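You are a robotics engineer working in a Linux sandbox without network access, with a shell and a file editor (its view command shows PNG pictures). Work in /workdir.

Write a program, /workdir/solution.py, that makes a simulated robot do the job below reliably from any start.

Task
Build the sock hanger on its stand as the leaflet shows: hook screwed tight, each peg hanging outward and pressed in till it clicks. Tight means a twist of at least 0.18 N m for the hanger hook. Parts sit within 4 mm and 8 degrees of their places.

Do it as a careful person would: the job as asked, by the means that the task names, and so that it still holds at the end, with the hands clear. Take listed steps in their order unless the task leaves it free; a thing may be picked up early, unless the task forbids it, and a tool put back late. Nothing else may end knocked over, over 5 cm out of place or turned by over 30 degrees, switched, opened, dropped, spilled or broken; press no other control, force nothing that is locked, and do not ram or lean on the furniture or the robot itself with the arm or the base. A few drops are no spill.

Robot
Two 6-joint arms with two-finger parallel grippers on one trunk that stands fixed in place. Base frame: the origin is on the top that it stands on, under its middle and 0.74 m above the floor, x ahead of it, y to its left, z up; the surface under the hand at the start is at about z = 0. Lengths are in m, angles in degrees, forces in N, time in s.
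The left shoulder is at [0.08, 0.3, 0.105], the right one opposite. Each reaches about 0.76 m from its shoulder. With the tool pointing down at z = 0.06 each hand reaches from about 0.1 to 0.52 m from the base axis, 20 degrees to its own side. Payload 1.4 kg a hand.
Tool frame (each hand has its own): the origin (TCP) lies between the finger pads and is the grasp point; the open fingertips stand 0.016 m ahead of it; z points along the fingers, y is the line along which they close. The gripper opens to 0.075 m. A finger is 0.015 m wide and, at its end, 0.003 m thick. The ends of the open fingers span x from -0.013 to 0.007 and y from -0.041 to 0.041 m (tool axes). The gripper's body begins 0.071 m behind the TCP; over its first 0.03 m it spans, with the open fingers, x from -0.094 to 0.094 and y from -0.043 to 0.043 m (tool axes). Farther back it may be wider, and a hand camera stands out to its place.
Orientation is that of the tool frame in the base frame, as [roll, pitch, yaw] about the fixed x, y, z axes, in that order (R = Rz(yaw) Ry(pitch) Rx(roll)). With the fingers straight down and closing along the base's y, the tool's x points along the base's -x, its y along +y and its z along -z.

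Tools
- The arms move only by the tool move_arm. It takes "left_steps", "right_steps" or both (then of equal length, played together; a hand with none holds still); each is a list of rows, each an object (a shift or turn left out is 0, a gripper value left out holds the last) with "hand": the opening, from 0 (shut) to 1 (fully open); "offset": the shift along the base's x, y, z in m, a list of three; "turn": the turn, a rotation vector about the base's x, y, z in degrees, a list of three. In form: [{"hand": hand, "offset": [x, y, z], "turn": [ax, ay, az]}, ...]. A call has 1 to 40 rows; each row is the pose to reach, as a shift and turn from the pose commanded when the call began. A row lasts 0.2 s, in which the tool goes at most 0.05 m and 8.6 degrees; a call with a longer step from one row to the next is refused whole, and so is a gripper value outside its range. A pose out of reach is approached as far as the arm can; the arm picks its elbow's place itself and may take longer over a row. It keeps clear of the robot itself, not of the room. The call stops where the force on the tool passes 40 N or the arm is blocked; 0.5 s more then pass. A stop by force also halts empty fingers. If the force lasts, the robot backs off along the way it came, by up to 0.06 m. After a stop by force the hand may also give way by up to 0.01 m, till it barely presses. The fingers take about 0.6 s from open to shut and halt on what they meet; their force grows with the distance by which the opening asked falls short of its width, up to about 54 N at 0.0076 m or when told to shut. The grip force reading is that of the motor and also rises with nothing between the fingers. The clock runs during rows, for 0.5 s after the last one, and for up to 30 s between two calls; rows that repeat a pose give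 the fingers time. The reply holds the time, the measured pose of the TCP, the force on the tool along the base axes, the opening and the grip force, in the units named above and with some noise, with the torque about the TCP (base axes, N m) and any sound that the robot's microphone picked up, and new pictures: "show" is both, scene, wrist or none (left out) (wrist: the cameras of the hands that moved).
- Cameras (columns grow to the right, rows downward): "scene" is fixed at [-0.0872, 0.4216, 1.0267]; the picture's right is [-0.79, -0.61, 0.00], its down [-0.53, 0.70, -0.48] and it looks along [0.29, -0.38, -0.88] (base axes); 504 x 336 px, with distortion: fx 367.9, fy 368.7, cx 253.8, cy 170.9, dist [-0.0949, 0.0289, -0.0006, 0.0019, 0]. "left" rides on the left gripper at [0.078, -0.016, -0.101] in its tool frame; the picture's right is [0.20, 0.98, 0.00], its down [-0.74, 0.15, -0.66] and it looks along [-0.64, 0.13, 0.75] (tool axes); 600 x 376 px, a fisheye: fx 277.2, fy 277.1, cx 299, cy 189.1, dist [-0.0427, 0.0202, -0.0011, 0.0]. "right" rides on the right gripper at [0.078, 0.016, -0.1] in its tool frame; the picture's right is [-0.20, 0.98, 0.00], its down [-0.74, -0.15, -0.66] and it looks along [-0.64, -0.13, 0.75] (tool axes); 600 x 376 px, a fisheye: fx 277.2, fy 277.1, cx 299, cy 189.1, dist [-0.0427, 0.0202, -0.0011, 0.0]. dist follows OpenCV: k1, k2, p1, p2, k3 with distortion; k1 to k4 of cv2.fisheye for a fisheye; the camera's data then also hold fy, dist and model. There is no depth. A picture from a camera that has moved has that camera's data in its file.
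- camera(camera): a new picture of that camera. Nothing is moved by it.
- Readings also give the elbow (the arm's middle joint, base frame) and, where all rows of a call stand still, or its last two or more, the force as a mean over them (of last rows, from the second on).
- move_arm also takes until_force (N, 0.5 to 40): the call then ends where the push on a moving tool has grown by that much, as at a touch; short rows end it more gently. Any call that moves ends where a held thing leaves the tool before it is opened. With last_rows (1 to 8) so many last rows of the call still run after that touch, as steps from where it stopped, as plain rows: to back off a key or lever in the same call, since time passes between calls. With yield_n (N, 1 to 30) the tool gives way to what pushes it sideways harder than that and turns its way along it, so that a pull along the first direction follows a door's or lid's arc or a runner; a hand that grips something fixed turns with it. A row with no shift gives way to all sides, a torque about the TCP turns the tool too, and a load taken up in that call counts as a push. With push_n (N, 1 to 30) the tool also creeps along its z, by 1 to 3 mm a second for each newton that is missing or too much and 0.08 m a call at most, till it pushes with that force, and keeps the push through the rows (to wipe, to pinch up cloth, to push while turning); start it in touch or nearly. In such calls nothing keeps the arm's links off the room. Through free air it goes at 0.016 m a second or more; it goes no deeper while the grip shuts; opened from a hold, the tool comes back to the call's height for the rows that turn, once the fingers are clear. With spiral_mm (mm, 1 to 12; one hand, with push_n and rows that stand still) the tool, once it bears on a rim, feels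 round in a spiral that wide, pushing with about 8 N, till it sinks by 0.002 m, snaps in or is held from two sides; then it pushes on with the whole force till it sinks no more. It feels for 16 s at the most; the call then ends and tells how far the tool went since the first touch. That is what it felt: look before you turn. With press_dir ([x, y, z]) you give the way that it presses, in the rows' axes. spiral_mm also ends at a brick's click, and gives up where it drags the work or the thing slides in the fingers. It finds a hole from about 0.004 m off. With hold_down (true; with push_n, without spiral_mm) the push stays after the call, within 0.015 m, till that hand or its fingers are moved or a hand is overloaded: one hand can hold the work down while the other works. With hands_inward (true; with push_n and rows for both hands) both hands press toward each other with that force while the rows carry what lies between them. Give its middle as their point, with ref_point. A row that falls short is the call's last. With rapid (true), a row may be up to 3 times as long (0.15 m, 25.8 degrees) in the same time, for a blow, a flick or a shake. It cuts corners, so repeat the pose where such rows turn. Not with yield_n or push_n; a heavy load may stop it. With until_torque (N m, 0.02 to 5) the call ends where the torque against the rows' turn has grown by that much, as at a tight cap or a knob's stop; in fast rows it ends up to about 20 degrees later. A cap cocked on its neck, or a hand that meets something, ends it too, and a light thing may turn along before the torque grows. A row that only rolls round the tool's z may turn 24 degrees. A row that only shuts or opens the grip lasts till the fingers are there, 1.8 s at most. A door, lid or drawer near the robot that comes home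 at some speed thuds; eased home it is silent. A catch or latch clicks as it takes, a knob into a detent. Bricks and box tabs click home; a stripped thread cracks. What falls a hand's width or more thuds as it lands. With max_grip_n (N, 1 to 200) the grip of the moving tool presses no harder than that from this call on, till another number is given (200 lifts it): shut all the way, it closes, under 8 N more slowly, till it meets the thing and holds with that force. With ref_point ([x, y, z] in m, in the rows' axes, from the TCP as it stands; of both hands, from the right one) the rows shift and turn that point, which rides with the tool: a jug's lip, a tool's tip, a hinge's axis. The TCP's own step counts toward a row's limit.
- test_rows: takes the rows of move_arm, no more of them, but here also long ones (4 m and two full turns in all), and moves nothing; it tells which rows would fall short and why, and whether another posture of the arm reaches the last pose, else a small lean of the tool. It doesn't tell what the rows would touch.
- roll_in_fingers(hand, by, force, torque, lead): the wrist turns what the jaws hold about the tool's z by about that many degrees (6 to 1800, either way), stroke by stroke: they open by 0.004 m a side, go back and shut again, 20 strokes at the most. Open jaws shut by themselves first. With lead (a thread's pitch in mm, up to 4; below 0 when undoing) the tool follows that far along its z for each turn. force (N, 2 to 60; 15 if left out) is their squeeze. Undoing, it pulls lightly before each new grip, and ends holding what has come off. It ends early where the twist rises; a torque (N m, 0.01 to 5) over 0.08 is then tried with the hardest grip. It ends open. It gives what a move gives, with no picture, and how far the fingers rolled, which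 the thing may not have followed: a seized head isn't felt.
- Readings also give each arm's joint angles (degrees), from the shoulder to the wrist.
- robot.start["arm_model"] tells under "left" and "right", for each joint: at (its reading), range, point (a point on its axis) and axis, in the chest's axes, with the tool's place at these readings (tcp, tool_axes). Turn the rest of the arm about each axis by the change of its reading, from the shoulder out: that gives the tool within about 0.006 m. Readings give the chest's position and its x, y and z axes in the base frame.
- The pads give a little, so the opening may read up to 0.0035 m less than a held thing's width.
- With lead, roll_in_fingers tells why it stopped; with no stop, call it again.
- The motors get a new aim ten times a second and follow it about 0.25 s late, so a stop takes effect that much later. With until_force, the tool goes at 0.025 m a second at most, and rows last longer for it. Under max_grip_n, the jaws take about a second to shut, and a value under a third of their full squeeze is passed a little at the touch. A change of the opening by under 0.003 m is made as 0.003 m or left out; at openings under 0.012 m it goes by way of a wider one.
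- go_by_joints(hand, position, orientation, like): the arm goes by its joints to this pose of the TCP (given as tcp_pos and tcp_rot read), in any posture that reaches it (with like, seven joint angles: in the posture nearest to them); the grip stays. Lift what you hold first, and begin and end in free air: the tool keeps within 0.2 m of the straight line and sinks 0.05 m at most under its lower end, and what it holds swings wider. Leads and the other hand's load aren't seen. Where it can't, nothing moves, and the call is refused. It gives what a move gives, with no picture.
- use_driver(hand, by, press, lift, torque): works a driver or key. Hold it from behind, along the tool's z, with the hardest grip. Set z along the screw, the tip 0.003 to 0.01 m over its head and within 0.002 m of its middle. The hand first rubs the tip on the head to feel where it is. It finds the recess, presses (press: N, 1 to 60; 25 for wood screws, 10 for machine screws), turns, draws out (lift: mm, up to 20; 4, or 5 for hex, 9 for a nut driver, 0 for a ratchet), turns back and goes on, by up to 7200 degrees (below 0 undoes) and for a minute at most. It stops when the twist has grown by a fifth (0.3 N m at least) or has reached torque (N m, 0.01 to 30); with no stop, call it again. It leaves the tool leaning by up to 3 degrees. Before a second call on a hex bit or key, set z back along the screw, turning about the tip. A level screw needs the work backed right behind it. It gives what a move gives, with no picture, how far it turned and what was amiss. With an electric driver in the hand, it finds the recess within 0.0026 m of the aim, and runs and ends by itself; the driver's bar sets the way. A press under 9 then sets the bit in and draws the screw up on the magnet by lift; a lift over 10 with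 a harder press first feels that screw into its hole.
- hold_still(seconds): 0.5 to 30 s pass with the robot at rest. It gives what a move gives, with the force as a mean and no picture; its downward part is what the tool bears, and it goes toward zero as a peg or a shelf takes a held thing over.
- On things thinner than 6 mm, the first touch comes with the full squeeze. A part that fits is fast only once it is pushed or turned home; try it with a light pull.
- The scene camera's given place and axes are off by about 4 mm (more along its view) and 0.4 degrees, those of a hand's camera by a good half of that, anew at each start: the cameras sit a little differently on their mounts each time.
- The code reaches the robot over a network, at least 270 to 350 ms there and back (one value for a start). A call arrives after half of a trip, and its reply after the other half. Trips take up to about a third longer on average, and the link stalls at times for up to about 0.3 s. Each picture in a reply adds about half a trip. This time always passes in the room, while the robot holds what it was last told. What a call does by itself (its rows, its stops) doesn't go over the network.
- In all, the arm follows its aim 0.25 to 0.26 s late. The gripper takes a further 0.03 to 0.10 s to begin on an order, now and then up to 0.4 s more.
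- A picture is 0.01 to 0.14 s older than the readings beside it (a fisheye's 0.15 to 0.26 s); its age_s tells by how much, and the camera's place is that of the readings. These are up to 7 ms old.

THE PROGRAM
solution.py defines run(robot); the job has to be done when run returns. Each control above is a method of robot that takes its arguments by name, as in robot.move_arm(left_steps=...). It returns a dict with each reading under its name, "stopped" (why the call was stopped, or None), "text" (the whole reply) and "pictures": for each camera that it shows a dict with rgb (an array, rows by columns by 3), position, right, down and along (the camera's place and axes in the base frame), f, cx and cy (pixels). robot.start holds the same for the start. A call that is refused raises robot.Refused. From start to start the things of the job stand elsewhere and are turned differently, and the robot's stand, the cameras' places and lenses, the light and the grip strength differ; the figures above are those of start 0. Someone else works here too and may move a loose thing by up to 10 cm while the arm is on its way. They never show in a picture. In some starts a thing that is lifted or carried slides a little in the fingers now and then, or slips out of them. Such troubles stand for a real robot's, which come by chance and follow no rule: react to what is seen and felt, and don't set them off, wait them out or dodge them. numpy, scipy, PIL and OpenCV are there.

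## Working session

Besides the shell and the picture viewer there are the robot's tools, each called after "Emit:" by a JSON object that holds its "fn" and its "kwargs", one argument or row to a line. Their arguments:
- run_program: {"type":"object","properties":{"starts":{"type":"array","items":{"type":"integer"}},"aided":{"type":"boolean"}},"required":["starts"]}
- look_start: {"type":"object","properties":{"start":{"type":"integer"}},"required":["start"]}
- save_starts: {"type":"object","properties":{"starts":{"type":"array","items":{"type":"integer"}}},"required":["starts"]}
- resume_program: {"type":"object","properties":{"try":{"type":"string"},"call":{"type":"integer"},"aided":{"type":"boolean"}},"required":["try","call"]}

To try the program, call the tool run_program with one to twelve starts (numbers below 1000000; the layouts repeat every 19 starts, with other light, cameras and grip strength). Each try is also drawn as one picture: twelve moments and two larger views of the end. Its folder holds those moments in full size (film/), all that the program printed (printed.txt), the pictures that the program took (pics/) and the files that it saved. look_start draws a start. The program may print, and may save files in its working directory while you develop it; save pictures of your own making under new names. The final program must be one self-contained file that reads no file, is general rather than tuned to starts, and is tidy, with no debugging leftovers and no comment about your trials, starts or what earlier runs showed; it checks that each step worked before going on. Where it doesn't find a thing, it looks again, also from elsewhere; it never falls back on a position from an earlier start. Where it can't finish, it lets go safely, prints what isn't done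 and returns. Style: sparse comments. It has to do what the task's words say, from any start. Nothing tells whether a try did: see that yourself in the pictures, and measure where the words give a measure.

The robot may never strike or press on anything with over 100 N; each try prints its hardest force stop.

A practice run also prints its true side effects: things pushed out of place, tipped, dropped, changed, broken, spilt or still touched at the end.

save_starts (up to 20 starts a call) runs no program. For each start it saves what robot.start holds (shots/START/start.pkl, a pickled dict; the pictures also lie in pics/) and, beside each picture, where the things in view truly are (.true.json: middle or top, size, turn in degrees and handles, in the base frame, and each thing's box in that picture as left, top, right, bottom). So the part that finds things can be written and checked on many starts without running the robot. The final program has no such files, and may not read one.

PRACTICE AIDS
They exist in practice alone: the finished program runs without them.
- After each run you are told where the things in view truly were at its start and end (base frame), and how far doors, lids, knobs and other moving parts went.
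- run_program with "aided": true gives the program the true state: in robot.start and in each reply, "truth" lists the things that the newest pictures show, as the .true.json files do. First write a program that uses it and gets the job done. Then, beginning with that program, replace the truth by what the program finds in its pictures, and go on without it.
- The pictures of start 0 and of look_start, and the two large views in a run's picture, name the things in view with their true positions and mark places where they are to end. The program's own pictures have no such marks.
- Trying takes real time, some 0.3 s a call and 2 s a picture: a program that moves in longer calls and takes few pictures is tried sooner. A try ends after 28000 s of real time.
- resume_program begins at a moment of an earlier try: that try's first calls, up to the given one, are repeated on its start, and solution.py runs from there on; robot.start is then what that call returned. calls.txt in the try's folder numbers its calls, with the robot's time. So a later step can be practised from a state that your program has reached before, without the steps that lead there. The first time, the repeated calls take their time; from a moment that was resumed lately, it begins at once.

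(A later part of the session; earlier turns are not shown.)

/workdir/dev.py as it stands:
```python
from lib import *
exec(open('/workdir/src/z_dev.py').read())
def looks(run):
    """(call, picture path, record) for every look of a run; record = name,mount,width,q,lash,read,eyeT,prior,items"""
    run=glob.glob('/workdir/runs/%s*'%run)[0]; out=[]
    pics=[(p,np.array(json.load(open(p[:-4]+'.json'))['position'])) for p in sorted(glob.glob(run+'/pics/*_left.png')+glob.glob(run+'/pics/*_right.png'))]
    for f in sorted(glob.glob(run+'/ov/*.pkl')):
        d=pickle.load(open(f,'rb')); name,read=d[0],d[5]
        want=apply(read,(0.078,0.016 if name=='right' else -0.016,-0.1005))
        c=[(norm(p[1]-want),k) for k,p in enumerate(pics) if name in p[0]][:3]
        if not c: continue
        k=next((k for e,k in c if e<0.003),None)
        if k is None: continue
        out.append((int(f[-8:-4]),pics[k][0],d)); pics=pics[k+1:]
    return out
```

View /tmp/a.png

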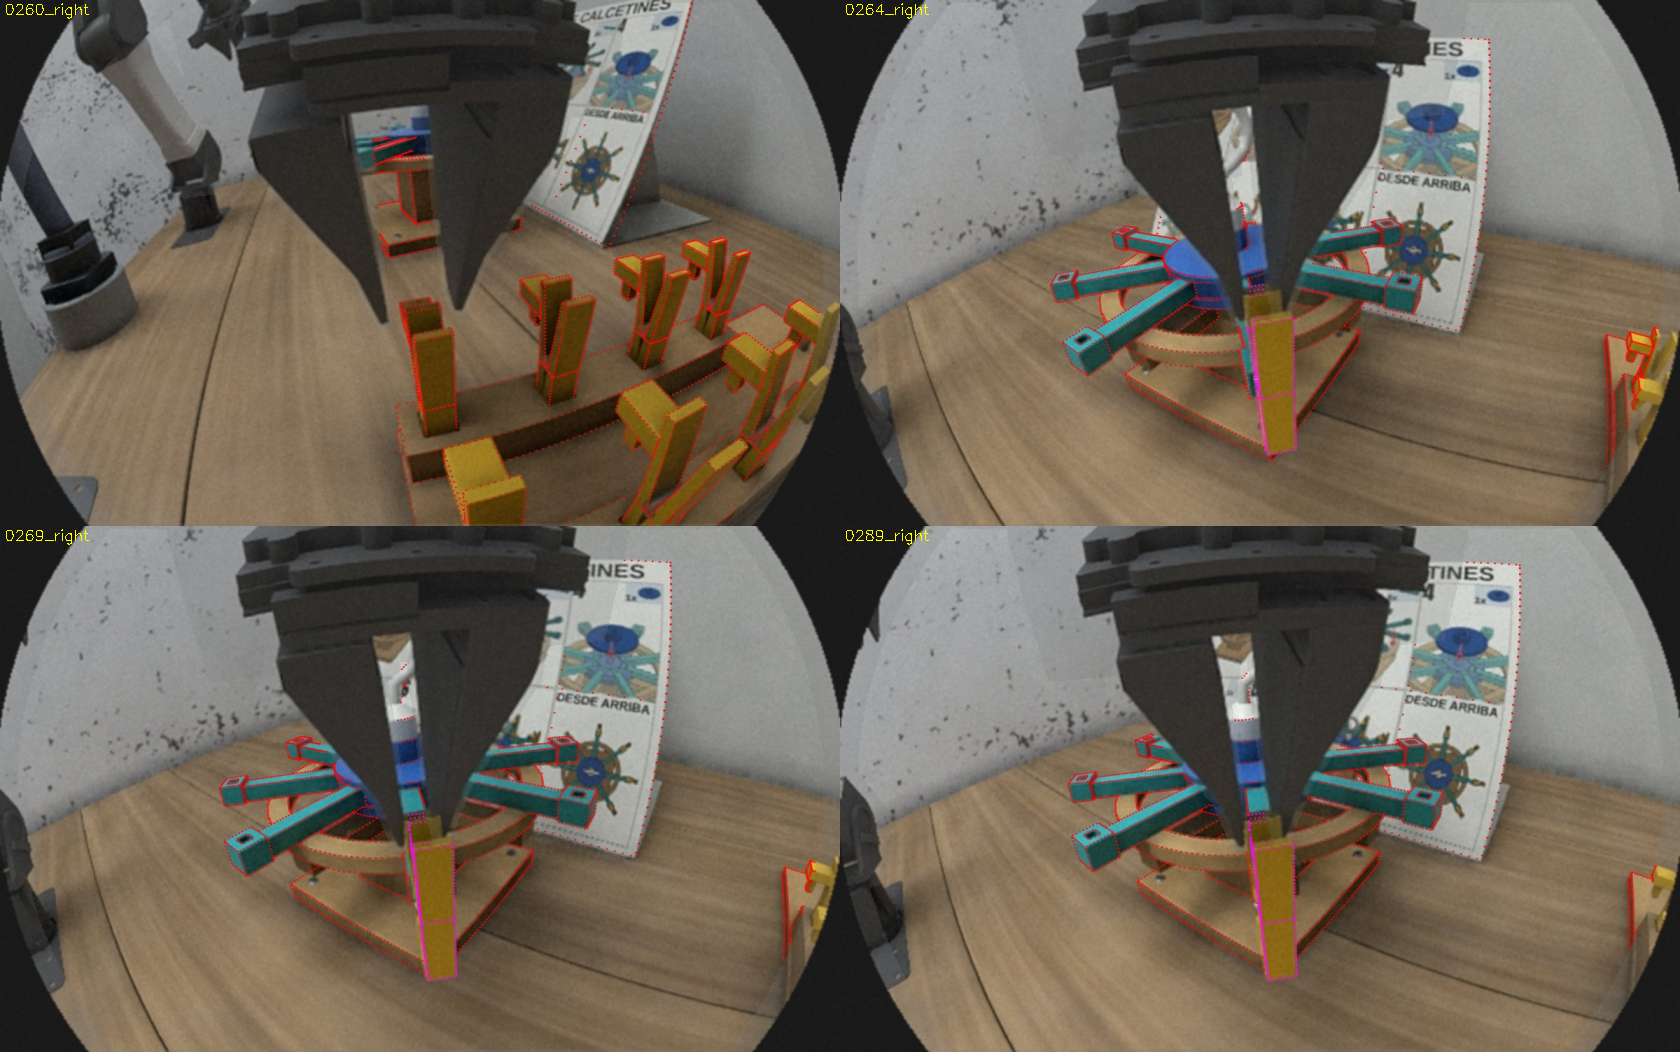

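```bash
cd /workdir && grep -E 'PRESS|PEG |push|holder|above|pressed|after|snap' runs/015_start21/printed.txt | sed 's/  */ /g' | cut -c1-200 | head -70; cat t31.py
```

```text
[399] PRESS left {0: '[0, 0, 0]/240/10', 1: '[0, 0, 0]/180/20'} hold [ 11.1 -40.3 117.7] 106 70
[403] holder true [387.7 234.7 118.3] lag [3.5 2.1 9. ] [ 1.7 -1.5 0.3] dq [-0.17 -0.37 -0.19 -1.48 -0.42 -0.31] F [4.3 2.9 1.9] M [-0.02 0.01 -0.01]
[404] PEG 0 [0, 0, 0]/240/10 [-0.3 1. 3.5 -0.8 0.4 -1.1]
[406] above true [287.3 352.6 134.7] lag [-0.2 0.7 1.5] [-0. -0.4 0.3] dq [-0.27 -0.35 -0.04 0.02 -0.12 0.1 ] F [-0.1 0.5 1.3] M [-0.01 0.05 0. ]
[407] push 2 miss [0.1 0.1 0.4] true [287.3 352.4 131. ] lag [-0.1 0.6 3.7] [-0. -0.6 0. ] dq [-0.26 -0.52 -0.38 0.29 -0.21 -0.19] F [-1.5 0.2 1.7] M [-0.04 0.04 -0.02]
[408] push 5 miss [-0.1 0.5 0.2] true [287. 352.8 130.8] lag [-0.3 1.1 6.4] [-0. -0.8 0.1] dq [-0.41 -0.71 -0.84 0.75 -0.28 -0.27] F [2. 1. 5.3] M [-0.06 0.14 -0.01]
[409] push 8 miss [ 0.1 0.4 -0.1] true [287.2 352.7 130.4] lag [-0. 0.8 9. ] [ 0. -0.9 -0.1] dq [-0.31 -0.71 -1.41 1.26 -0.26 -0.33] F [1.3 0.1 7.3] M [0.01 0.14 0.04]
[410] push 11 miss [-0.1 0.1 -0.4] true [287.1 352.5 130.2] lag [-0.1 0.3 11.7] [ 0.5 -1.5 -0.1] dq [ 0.04 -1.4 -1.42 1.27 0.16 -0.06] F [ 1.1 1.9 10.7] M [-0.1 0.2 -0.07]
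[411] push 14 miss [-0.1 0. -0.6] true [287.1 352.4 129.9] lag [-0. 0.3 14.3] [ 0.5 -1.6 -0.1] dq [ 0.01 -1.47 -1.95 1.79 0.08 -0.12] F [-0.8 1. 11.2] M [-0.11 0.17 -0.01]
[412] push 18 miss [-0.3 0.1 -1.1] true [286.9 352.4 129.4] lag [-0.2 0.5 17.7] [ 0.6 -2.1 -0.1] dq [-0.01 -2.05 -2.23 2.08 0.12 -0.11] F [ 0.1 0.2 13.8] M [-0.1 0.21 0. ]
[413] push 22 miss [-0.2 0.2 -1.4] true [287. 352.6 129.2] lag [ 0. 0.3 21.4] [ 0.7 -2.2 -0.2] dq [ 0.05 -2.11 -3. 2.85 0.12 -0.2 ] F [-0.3 0.1 17.1] M [-0.1 0.23 0. ]
[414] move_arm stopped: None ['heard: snap']
[414] push 26 miss [-0.3 0.5 -2.5] true [286.9 352.9 128. ] lag [-0. 0.7 24.2] [ 0.9 -2.5 -0.2] dq [ 0.09 -2.5 -3.3 3.18 0.31 -0.19] F [-2.3 1. 18.4] M [-0.16 0.29 0. ]
[415] push 30 miss [-0.5 0.9 -3.1] true [286.7 353.2 127.4] lag [-0.2 1.2 27.6] [ 1.1 -3.1 -0.2] dq [-0.02 -3.13 -3.54 3.44 0.28 -0.33] F [-1.9 -1. 20.9] M [-0.16 0.3 0.05]
[416] pressed [ 0.2 0.8 2. 0. 1.2 -1.6]
[417] after [ 0.2 1. 2.6 -0.1 0.3 -1.3]
[417] holder true [386.7 234.7 118.2] lag [2.5 2.1 9. ] [ 1.7 -1.4 0.4] dq [-0.11 -0.48 -0. -1.5 -0.46 -0.28] F [2.1 1.9 1.6] M [ 0.04 -0.02 0.01]
[418] PEG 1 [0, 0, 0]/180/20 [-0.3 -0.4 2.6 -0.1 1.1 -1.3]
[420] above true [256.4 264.7 134.7] lag [-0.3 -1. 0.2] [-0.3 0.1 -0.2] dq [-0.01 0.05 -0.1 0.11 -0.38 -0.09] F [0. 0.1 1.5] M [-0.03 0.07 -0.04]
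[421] push 2 miss [ 0.3 -0.2 1. ] true [256.3 264.9 132. ] lag [ 0. -0.8 3.4] [-0.5 -0.4 -0.2] dq [-0.19 -0.39 -0.46 0.29 -0.54 -0.24] F [-0.5 -0.9 2.9] M [0.01 0.03 0.05]
[422] push 5 miss [ 0.1 -0.4 0.6] true [256.1 264.7 131.6] lag [-0.1 -1.2 6. ] [-0.5 -0.7 -0.3] dq [-0.05 -0.56 -0.92 0.71 -0.5 -0.18] F [0.2 0.2 4.6] M [ 0.04 0.12 -0.05]
[423] push 8 miss [ 0.1 -0.2 0.1] true [256.1 264.9 131.1] lag [-0. -0.6 8.6] [-0.6 -1.1 -0.2] dq [-0.2 -0.95 -1.2 0.92 -0.53 -0.26] F [1. 0.1 9.2] M [ 0.02 0.16 -0.01]
[424] push 11 miss [-0. -0.2 -0.1] true [256. 264.9 130.8] lag [-0.2 -0.7 11.3] [-0.6 -1.5 -0.3] dq [-0.08 -1.34 -1.53 1.22 -0.42 -0.23] F [-1.6 0.8 9.7] M [0.06 0.21 0.04]
[425] push 14 miss [-0.1 -0.4 -0.5] true [255.9 264.7 130.4] lag [-0.2 -0.7 14. ] [-0.7 -2. -0.2] dq [-0.07 -1.74 -1.83 1.48 -0.38 -0.16] F [-2.2 0.3 13.5] M [0.05 0.25 0.01]
[426] push 18 miss [-0.1 -0.2 -1.1] true [255.9 265. 129.9] lag [-0.1 -0.4 17.5] [-0.7 -2.2 -0.1] dq [-0.15 -1.92 -2.47 2.07 -0.35 -0.17] F [-3.3 -0.3 14.8] M [0.08 0.26 0.02]
[427] push 22 miss [-0.4 -0.2 -3. ] true [255.6 265. 128. ] lag [-0.3 -0.3 19.6] [-0.8 -2.5 -0.2] dq [-0.12 -2.3 -2.69 2.35 -0.31 -0.18] F [-3.4 0.3 17.2] M [0.07 0.25 0.01]
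[428] move_arm stopped: None ['heard: snap']
[428] push 26 miss [-0.8 -0.9 -3.9] true [255.2 264.3 127.1] lag [-0.7 -1. 22.7] [-0.8 -2.7 -0.3] dq [ 0.12 -2.56 -3.21 2.91 -0.25 -0.09] F [-5. 0. 19.2] M [ 0.11 0.29 -0.01]
[429] push 30 miss [-0.9 -0.6 -4.3] true [255.1 264.6 126.7] lag [-0.7 -0.4 26.4] [-0.9 -3.3 -0.2] dq [-0. -3.11 -3.64 3.36 -0.22 -0.08] F [-5.9 0.9 22.1] M [0.09 0.31 0.06]
[430] pressed [ 0.6 -0.3 2.5 -0.2 1.9 0.1]
[431] after [ 0.4 -1.3 2.3 -0.3 1.2 1.4]
[431] holder true [386.2 234.5 118.4] lag [2. 1.9 9.2] [ 1.7 -1.4 0.5] dq [-0.1 -0.55 0.05 -1.4 -0.54 -0.34] F [1.6 2.4 1.6] M [ 0. -0.02 0. ]
[433] PRESS right {2: '[0, 0, 0]/180/40'} hold [-27. 26.4 121.2] -44 50
[437] holder true [353.3 299. 121.3] lag [5.3 0.6 7.6] [ 0.2 -2.1 -0.2] dq [-0.05 -0.49 -0.51 -1.05 -0.49 -0. ] F [ 0.4 -0.5 3.1] M [0.06 0.06 0.04]
[438] PEG 2 [0, 0, 0]/180/40 [-1. 1.3 2.1 0.1 0.8 -1.7]
[440] above true [293.5 178.2 133.1] lag [0.2 0.1 0.2] [0.3 0.2 0.2] dq [-0.12 -0.15 0.23 -0.26 -0.38 -0.08] F [-0.6 -2.3 -0.8] M [ 0.01 -0.03 0.01]
[441] push 2 miss [-0.2 0.5 1.7] true [293.2 179. 132.2] lag [0. 0.7 4.3] [ 0.2 -0.1 0.1] dq [ 0.03 0.05 -0.98 0.73 -0.01 -0.05] F [-0.4 -1.3 1.3] M [-0.06 0.06 0.02]
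[442] push 5 miss [0.2 0.3 1.3] true [293.6 178.9 131.8] lag [0.5 0.4 7. ] [ 0.3 -0.2 0.1] dq [-0.05 -0.11 -1.25 0.95 -0.08 -0.15] F [1.3 2.4 4.1] M [-0.07 0.05 0. ]
[443] push 8 miss [-0.1 0.4 0.9] true [293.3 178.9 131.4] lag [0.2 0.5 9.7] [ 0.6 -0.4 0.1] dq [ 0.03 -0.48 -1.12 0.84 0.07 -0.1 ] F [1.3 1.1 4.2] M [-0.06 0.08 0.03]
[444] push 11 miss [0.1 0.3 0.2] true [293.5 178.9 130.7] lag [ 0.2 0.5 11.4] [ 0.8 -0.4 0. ] dq [ 0.03 -0.59 -1.27 0.98 0.06 -0.06] F [1.5 2.1 5.1] M [-0.05 0.09 0.04]
[445] push 14 miss [-0.2 0.4 0.1] true [293.3 178.9 130.7] lag [-0.1 0.5 14.3] [ 1.1 -0.8 -0. ] dq [ 0.11 -1.09 -0.9 0.64 0.26 0. ] F [0.7 0.7 6. ] M [-0.11 0.06 0. ]
[446] push 18 miss [ 0.1 0.4 -0.1] true [293.6 178.9 130.4] lag [ 0.3 0.4 17.9] [ 1.4 -0.9 -0.1] dq [ 0.08 -1.32 -1.22 0.92 0.3 -0.05] F [1.2 0.2 5.9] M [-0.07 0.06 0. ]
[447] push 22 miss [ 0.2 0.6 -0.3] true [293.6 179.1 130.2] lag [ 0.6 0.5 21.6] [ 1.5 -1. -0.1] dq [ 0.06 -1.46 -1.77 1.41 0.31 -0.03] F [0. 0.8 7.5] M [-0.1 0.08 0. ]
[448] push 26 miss [ 0.6 1. -0.2] true [294. 179.6 130.3] lag [ 0.8 1.1 25.6] [ 1.8 -1.3 -0.1] dq [ 0.11 -1.69 -2.12 1.61 0.42 -0.08] F [0. 1.3 9.4] M [-0.05 0.09 -0.01]
[449] push 30 miss [ 0.9 1. -0.6] true [294.4 179.5 130. ] lag [ 1.2 1. 29.1] [ 2.4 -1.5 -0.1] dq [ 0.04 -2.3 -1.69 1.16 0.35 -0.09] F [-0.2 -1.5 7.5] M [-0.09 0.05 -0.01]
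[450] pressed [-2.5 3.5 0.7 -0.5 0. -4.9]
[451] after [-2.4 2.7 0.9 -0.1 0.1 -3.1]
[451] holder true [353.2 298.7 121.3] lag [5.2 0.3 7.6] [ 0.1 -2.1 -0.3] dq [-0.08 -0.49 -0.47 -1.06 -0.64 -0.03] F [-0.1 0.9 1.8] M [0.06 0.08 0.04]
[453] CHECKPOINT pressed real 2875s sim 1256.4
from dev import *
import re
class R: pass
r=R(); r.start=shot(2); job=Job(r)
def vec(s): return np.array(s.replace('[',' ').replace(']',' ').split(),float)
for run in ('015_start21','015_start20'):
  txt=open('runs/%s/printed.txt'%run).read().split('\n')
  pk=sorted(int(f[-8:-4]) for f in glob.glob('runs/%s/ov/*.pkl'%run)); X=[];Y=[]
  for l in txt:
    m=re.match(r'\[(\d+)\] +(push|cmd).*dq (\[.*?\]) F (\[.*?\]) M (\[.*?\])',l)
    if not m: continue
    n=int(m[1]); k=min(k for k in pk+[9999] if k>=n) if m[2]=='push' else min(pk,key=lambda k:abs(k-n))
    if k==9999 or (m[2]=='cmd' and abs(k-n)>1): continue
    d=pickle.load(open('runs/%s/ov/%04d.pkl'%(run,k),'rb')); hand=job.hands[d[0]=='right']
    T,P,A=hand.chain.frames(d[3]); F,M=vec(m[4]),vec(m[5])
    X.append(vec(m[3])*DEG); Y.append(np.cross(A,T[:3,3]-P)@F+A@M)
  X,Y=np.array(X),np.array(Y)
  for j in range(6):
    k=np.polyfit(X[:,j],Y[:,j],1); print(run,j,'K %.1f off %.2f'%tuple(k),'corr %.2f'%np.corrcoef(X[:,j],Y[:,j])[0,1],'range',np.round([X[:,j].min()/DEG,X[:,j].max()/DEG],1),len(X))
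```

```bash
cd /workdir && grep -E 'STROKE|STRIP|cmd -|^.[0-9]*. hook' runs/015_start21/printed.txt | sed 's/  */ /g' | cut -c1-190 | sed -n '1,3p;18,60p'
```

```text
[9] hook [450. 12.6 52.8] -118 0.8
[196] STROKE 1 [-8, 0, 68]/180/50 z 8.0 yaw 126 head -49 open 7.5 grip 40.5 F [-4.1 -2.8 -1.1] M [ 0.1 -0.04 0.07] t time: 504.9 real 951
[198] STROKE 2 [0, -8, 55]/270/50 z 7.6 yaw 37 head -48 open 54.5 grip 30.0 F [-1.4 -2.3 -0.2] M [ 0.05 -0.02 0.11] t time: 513.5 real 975
[232] STROKE 17 [-8, 0, 68]/180/50 z 2.0 yaw 127 head -48 open 7.5 grip 41.9 F [-4.1 -3.9 0.6] M [-0.07 -0.15 0.1 ] t time: 652.9 real 1378
[234] STROKE 18 [0, -8, 55]/270/50 z 1.7 yaw 37 head -48 open 54.5 grip 33.8 F [-2.3 -0.9 0.1] M [0.05 0.02 0.06] t time: 661.6 real 1408
[237] STROKE 19 [8, 0, 68]/0/50 z 2.1 yaw -51 head -46 open 7.5 grip 40.2 F [-4.5 -2.6 -0.7] M [0.07 0.05 0.13] t time: 672.5 real 1433
[239] STROKE 20 [0, 8, 55]/90/50 z 1.7 yaw -143 head -48 open 54.5 grip 30.2 F [-3. -2.6 0.4] M [ 0.02 -0.06 0.04] t time: 681.2 real 1453
[241] STROKE 21 [-8, 0, 68]/180/50 z 1.3 yaw 127 head -47 open 7.5 grip 29.9 F [3.4 0.4 2.7] M [0.06 0.08 0.11] t time: 689.4 real 1473
[243] STROKE 22 [0, -8, 55]/270/50 z 0.5 yaw 38 head -47 open 54.5 grip 35.1 F [ 2.8 -0.4 2.2] M [0.02 0. 0.14] t time: 699.5 real 1495
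[245] STROKE 23 [8, 0, 68]/0/50 z 0.2 yaw -53 head -47 open 7.5 grip 39.3 F [-3.3 -3.4 0.3] M [ 0. -0.02 0.22] t time: 708.0 real 1522
[247] STROKE 24 [0, 8, 55]/90/50 z 0.1 yaw -75 head 20 open 54.5 grip 34.4 F [ 0.3 0.9 -0.2] M [-0.04 -0.05 -0.03] t time: 714.5 real 1535
[249] hook [-0.2 -0.9 0.7] yaw 152.0 tilt 1.4
[458] STRIP [0, 8, 55]/90/50
[459] cmd -3 turned -2.2 open 54.2 true [372. 270.9 191.5] lag [ 0.4 -0.1 0.4] [ 0.1 -0.2 0.7] dq [ 0.36 0.19 -0.15 0.1 0.87 0.64] F [ 0.2 -1.2 1.6] M [ 0.05 -0.03 0.11]
[460] cmd -6 turned -5.1 open 54.2 true [372.1 271.6 191.8] lag [ 0.3 -0.5 0.7] [-0.1 -0.3 0.5] dq [ 0.29 -0.01 -0. -0.09 0.6 0.64] F [ 2.1 -2.5 1. ] M [0.14 0.09 0.19]
[461] cmd -9 turned -7.7 open 54.2 true [372.2 271.7 191.9] lag [ 0.6 -0.6 0.7] [-0.2 -0.2 1. ] dq [ 0.44 0.25 -0.29 0.21 0.98 1.1 ] F [ 0.8 -1.6 1.1] M [0.09 0.04 0.24]
[462] cmd -12 turned -10.7 open 54.2 true [372. 272. 191.6] lag [ 0.4 -0.5 0.5] [-0.2 -0.1 1. ] dq [ 0.45 0.21 -0.23 0.2 1.01 1.11] F [ 1. -2.7 2.2] M [0.11 0.1 0.21]
[463] cmd -15 turned -13.8 open 54.2 true [371.9 272.2 191.6] lag [ 0.3 -0.4 0.5] [-0.2 -0.2 0.9] dq [ 0.36 0.06 -0.08 0.02 0.82 0.95] F [ 1.4 -2.3 1. ] M [0.1 0.07 0.21]
[464] cmd -18 turned -16.8 open 54.2 true [372. 272.2 191.7] lag [ 0.4 -0.6 0.6] [-0.3 0. 0.9] dq [ 0.35 0.23 -0.32 0.26 0.76 1.03] F [ 1.5 -3. 1.3] M [0.05 0.03 0.35]
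[465] cmd -21 turned -19.8 open 54.2 true [371.6 272.5 191.8] lag [ 0. -0.5 0.8] [-0.3 -0.3 0.9] dq [ 0.44 -0.17 0.12 -0.2 0.93 1. ] F [ 2.1 -1.9 1.9] M [0.05 0.16 0.24]
[466] cmd -24 turned -23.1 open 54.2 true [371.9 272.6 191.8] lag [ 0.3 -0.5 0.7] [-0.4 -0.1 0.6] dq [ 0.18 -0.02 -0.04 -0.07 0.37 0.74] F [-1.1 -2.3 0.2] M [0.15 0.1 0.26]
[467] cmd -27 turned -25.6 open 54.2 true [371.8 272.6 191.8] lag [ 0.2 -0.7 0.7] [-0.3 -0.1 1.1] dq [ 0.49 0.03 -0.13 0.04 1.05 1.23] F [ 0.3 -1.6 0.4] M [0.16 0.05 0.3 ]
[468] cmd -30 turned -28.6 open 54.2 true [371.5 272.8 191.8] lag [-0.1 -0.7 0.8] [-0.3 -0.3 1.1] dq [ 0.56 -0.27 0.18 -0.26 1.14 1.25] F [ 1.2 -1.3 1. ] M [0.05 0.1 0.28]
[469] cmd -33 turned -31.6 open 54.2 true [371.9 273.3 191.6] lag [ 0.2 -0.3 0.5] [-0.3 -0.2 1.1] dq [ 0.42 -0.24 0.24 -0.38 1.01 1.19] F [-1.1 -2.6 -0.2] M [ 0.13 -0.08 0.35]
[470] cmd -36 turned -34.5 open 54.2 true [371.8 273.6 191.6] lag [ 0. -0.3 0.6] [-0.4 -0.3 1.2] dq [ 0.39 -0.37 0.35 -0.49 0.99 1.26] F [-0.2 -2.7 -0.2] M [0.21 0. 0.37]
[471] cmd -39 turned -37.5 open 54.2 true [372. 273.8 191.6] lag [ 0.2 -0.1 0.6] [-0.4 -0.4 1.2] dq [ 0.33 -0.43 0.46 -0.68 0.93 1.31] F [-1.9 -4.2 -0.8] M [ 0.18 -0.08 0.39]
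[472] cmd -42 turned -40.7 open 54.2 true [372.1 274.2 191.6] lag [0.3 0.1 0.6] [-0.5 -0.3 1. ] dq [ 0.11 -0.4 0.44 -0.67 0.52 1.13] F [-1.8 -1.7 -0.7] M [ 0.19 -0.13 0.4 ]
[473] cmd -45 turned -43.6 open 54.2 true [372. 274.2 191.7] lag [ 0.1 -0.1 0.7] [-0.5 -0.2 1.1] dq [ 0.2 -0.44 0.41 -0.62 0.7 1.31] F [-1. -3.3 0.6] M [ 0.12 -0.15 0.37]
[474] cmd -48 turned -46.4 open 54.2 true [372.3 274.1 191.6] lag [ 0.3 -0.3 0.6] [-0.4 -0.3 1.3] dq [ 0.32 -0.49 0.5 -0.81 0.89 1.52] F [-2.5 -3.2 -0.6] M [ 0.19 -0.18 0.47]
[475] cmd -51 turned -49.1 open 54.2 true [372.3 274.5 191.5] lag [ 0.3 -0.1 0.5] [-0.5 -0.2 1.6] dq [ 0.35 -0.55 0.56 -0.9 1.08 1.82] F [-2.1 -2.7 0.1] M [ 0.15 -0.16 0.44]
[476] cmd -54 turned -52.4 open 54.2 true [372.5 274.8 191.6] lag [0.4 0.1 0.6] [-0.4 0.1 1.4] dq [ 0.27 -0.3 0.23 -0.55 0.9 1.57] F [-1.8 -3.3 -0.7] M [ 0.2 -0.19 0.51]
[477] cmd -57 turned -54.8 open 54.2 true [372.6 274.8 191.7] lag [ 0.4 -0.1 0.8] [-0.3 0. 1.9] dq [ 0.49 -0.62 0.5 -0.97 1.43 2.28] F [-1.5 -4.8 0.2] M [ 0.19 -0.15 0.72]
[478] cmd -60 turned -57.7 open 54.2 true [372.6 275.3 191.6] lag [0.3 0.2 0.7] [-0.5 -0.1 2. ] dq [ 0.32 -0.82 0.79 -1.32 1.23 2.46] F [-1.3 -3.1 0.4] M [ 0.19 -0.11 0.59]
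[479] cmd -63 turned -61.0 open 54.2 true [372.9 275.4 191.8] lag [0.5 0.2 0.8] [-0.4 0.2 1.7] dq [ 0.21 -0.49 0.4 -0.92 0.93 2.15] F [ 0.5 -4.3 2.4] M [ 0.31 -0.19 0.74]
[480] cmd -66 turned -63.8 open 54.2 true [372.8 275.8 191.8] lag [0.3 0.5 0.8] [-0.4 0.2 2. ] dq [ 0.18 -0.64 0.53 -1.09 1. 2.43] F [-1.4 -5.3 0.1] M [ 0.35 -0.16 0.83]
[481] cmd -69 turned -66.6 open 54.2 true [372.8 275.9 191.7] lag [0.2 0.5 0.9] [-0.4 0.2 2.1] dq [ 0.19 -0.76 0.64 -1.27 1.04 2.68] F [-1.5 -4. -0.2] M [ 0.24 -0.18 0.76]
[482] cmd -72 turned -69.7 open 54.2 true [373.1 275.9 192. ] lag [0.3 0.4 1.1] [-0.3 0.3 2. ] dq [ 0.23 -0.7 0.51 -1.21 1.04 2.71] F [-3.1 -5. 0.9] M [ 0.23 -0.28 0.85]
[483] cmd -75 turned -72.7 open 54.2 true [373.3 276.1 192. ] lag [0.4 0.5 1.1] [-0.2 0.4 2. ] dq [ 0.18 -0.69 0.48 -1.23 0.93 2.72] F [-1.3 -3.5 0.4] M [ 0.2 -0.2 0.73]
[484] cmd -78 turned -75.7 open 54.2 true [373.5 276.1 192. ] lag [0.4 0.4 1.1] [-0. 0.4 2.1] dq [ 0.27 -0.75 0.49 -1.35 1.08 2.93] F [-2.4 -4.5 0.2] M [ 0.32 -0.32 0.93]
[485] cmd -81 turned -78.8 open 54.2 true [373.4 276.4 191.9] lag [0.3 0.6 1. ] [0. 0.5 2. ] dq [ 0.2 -0.73 0.5 -1.31 0.94 2.79] F [-2. -5. -0.1] M [ 0.36 -0.3 1.06]
 job.look(hand,job.travel(hand,T,STROKE,True),hook,doubt(1,1,1,1.5,1.5,4)); T=flat(*hook.T[:3,3],yaw_of(hook.T))@grasp.T
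```

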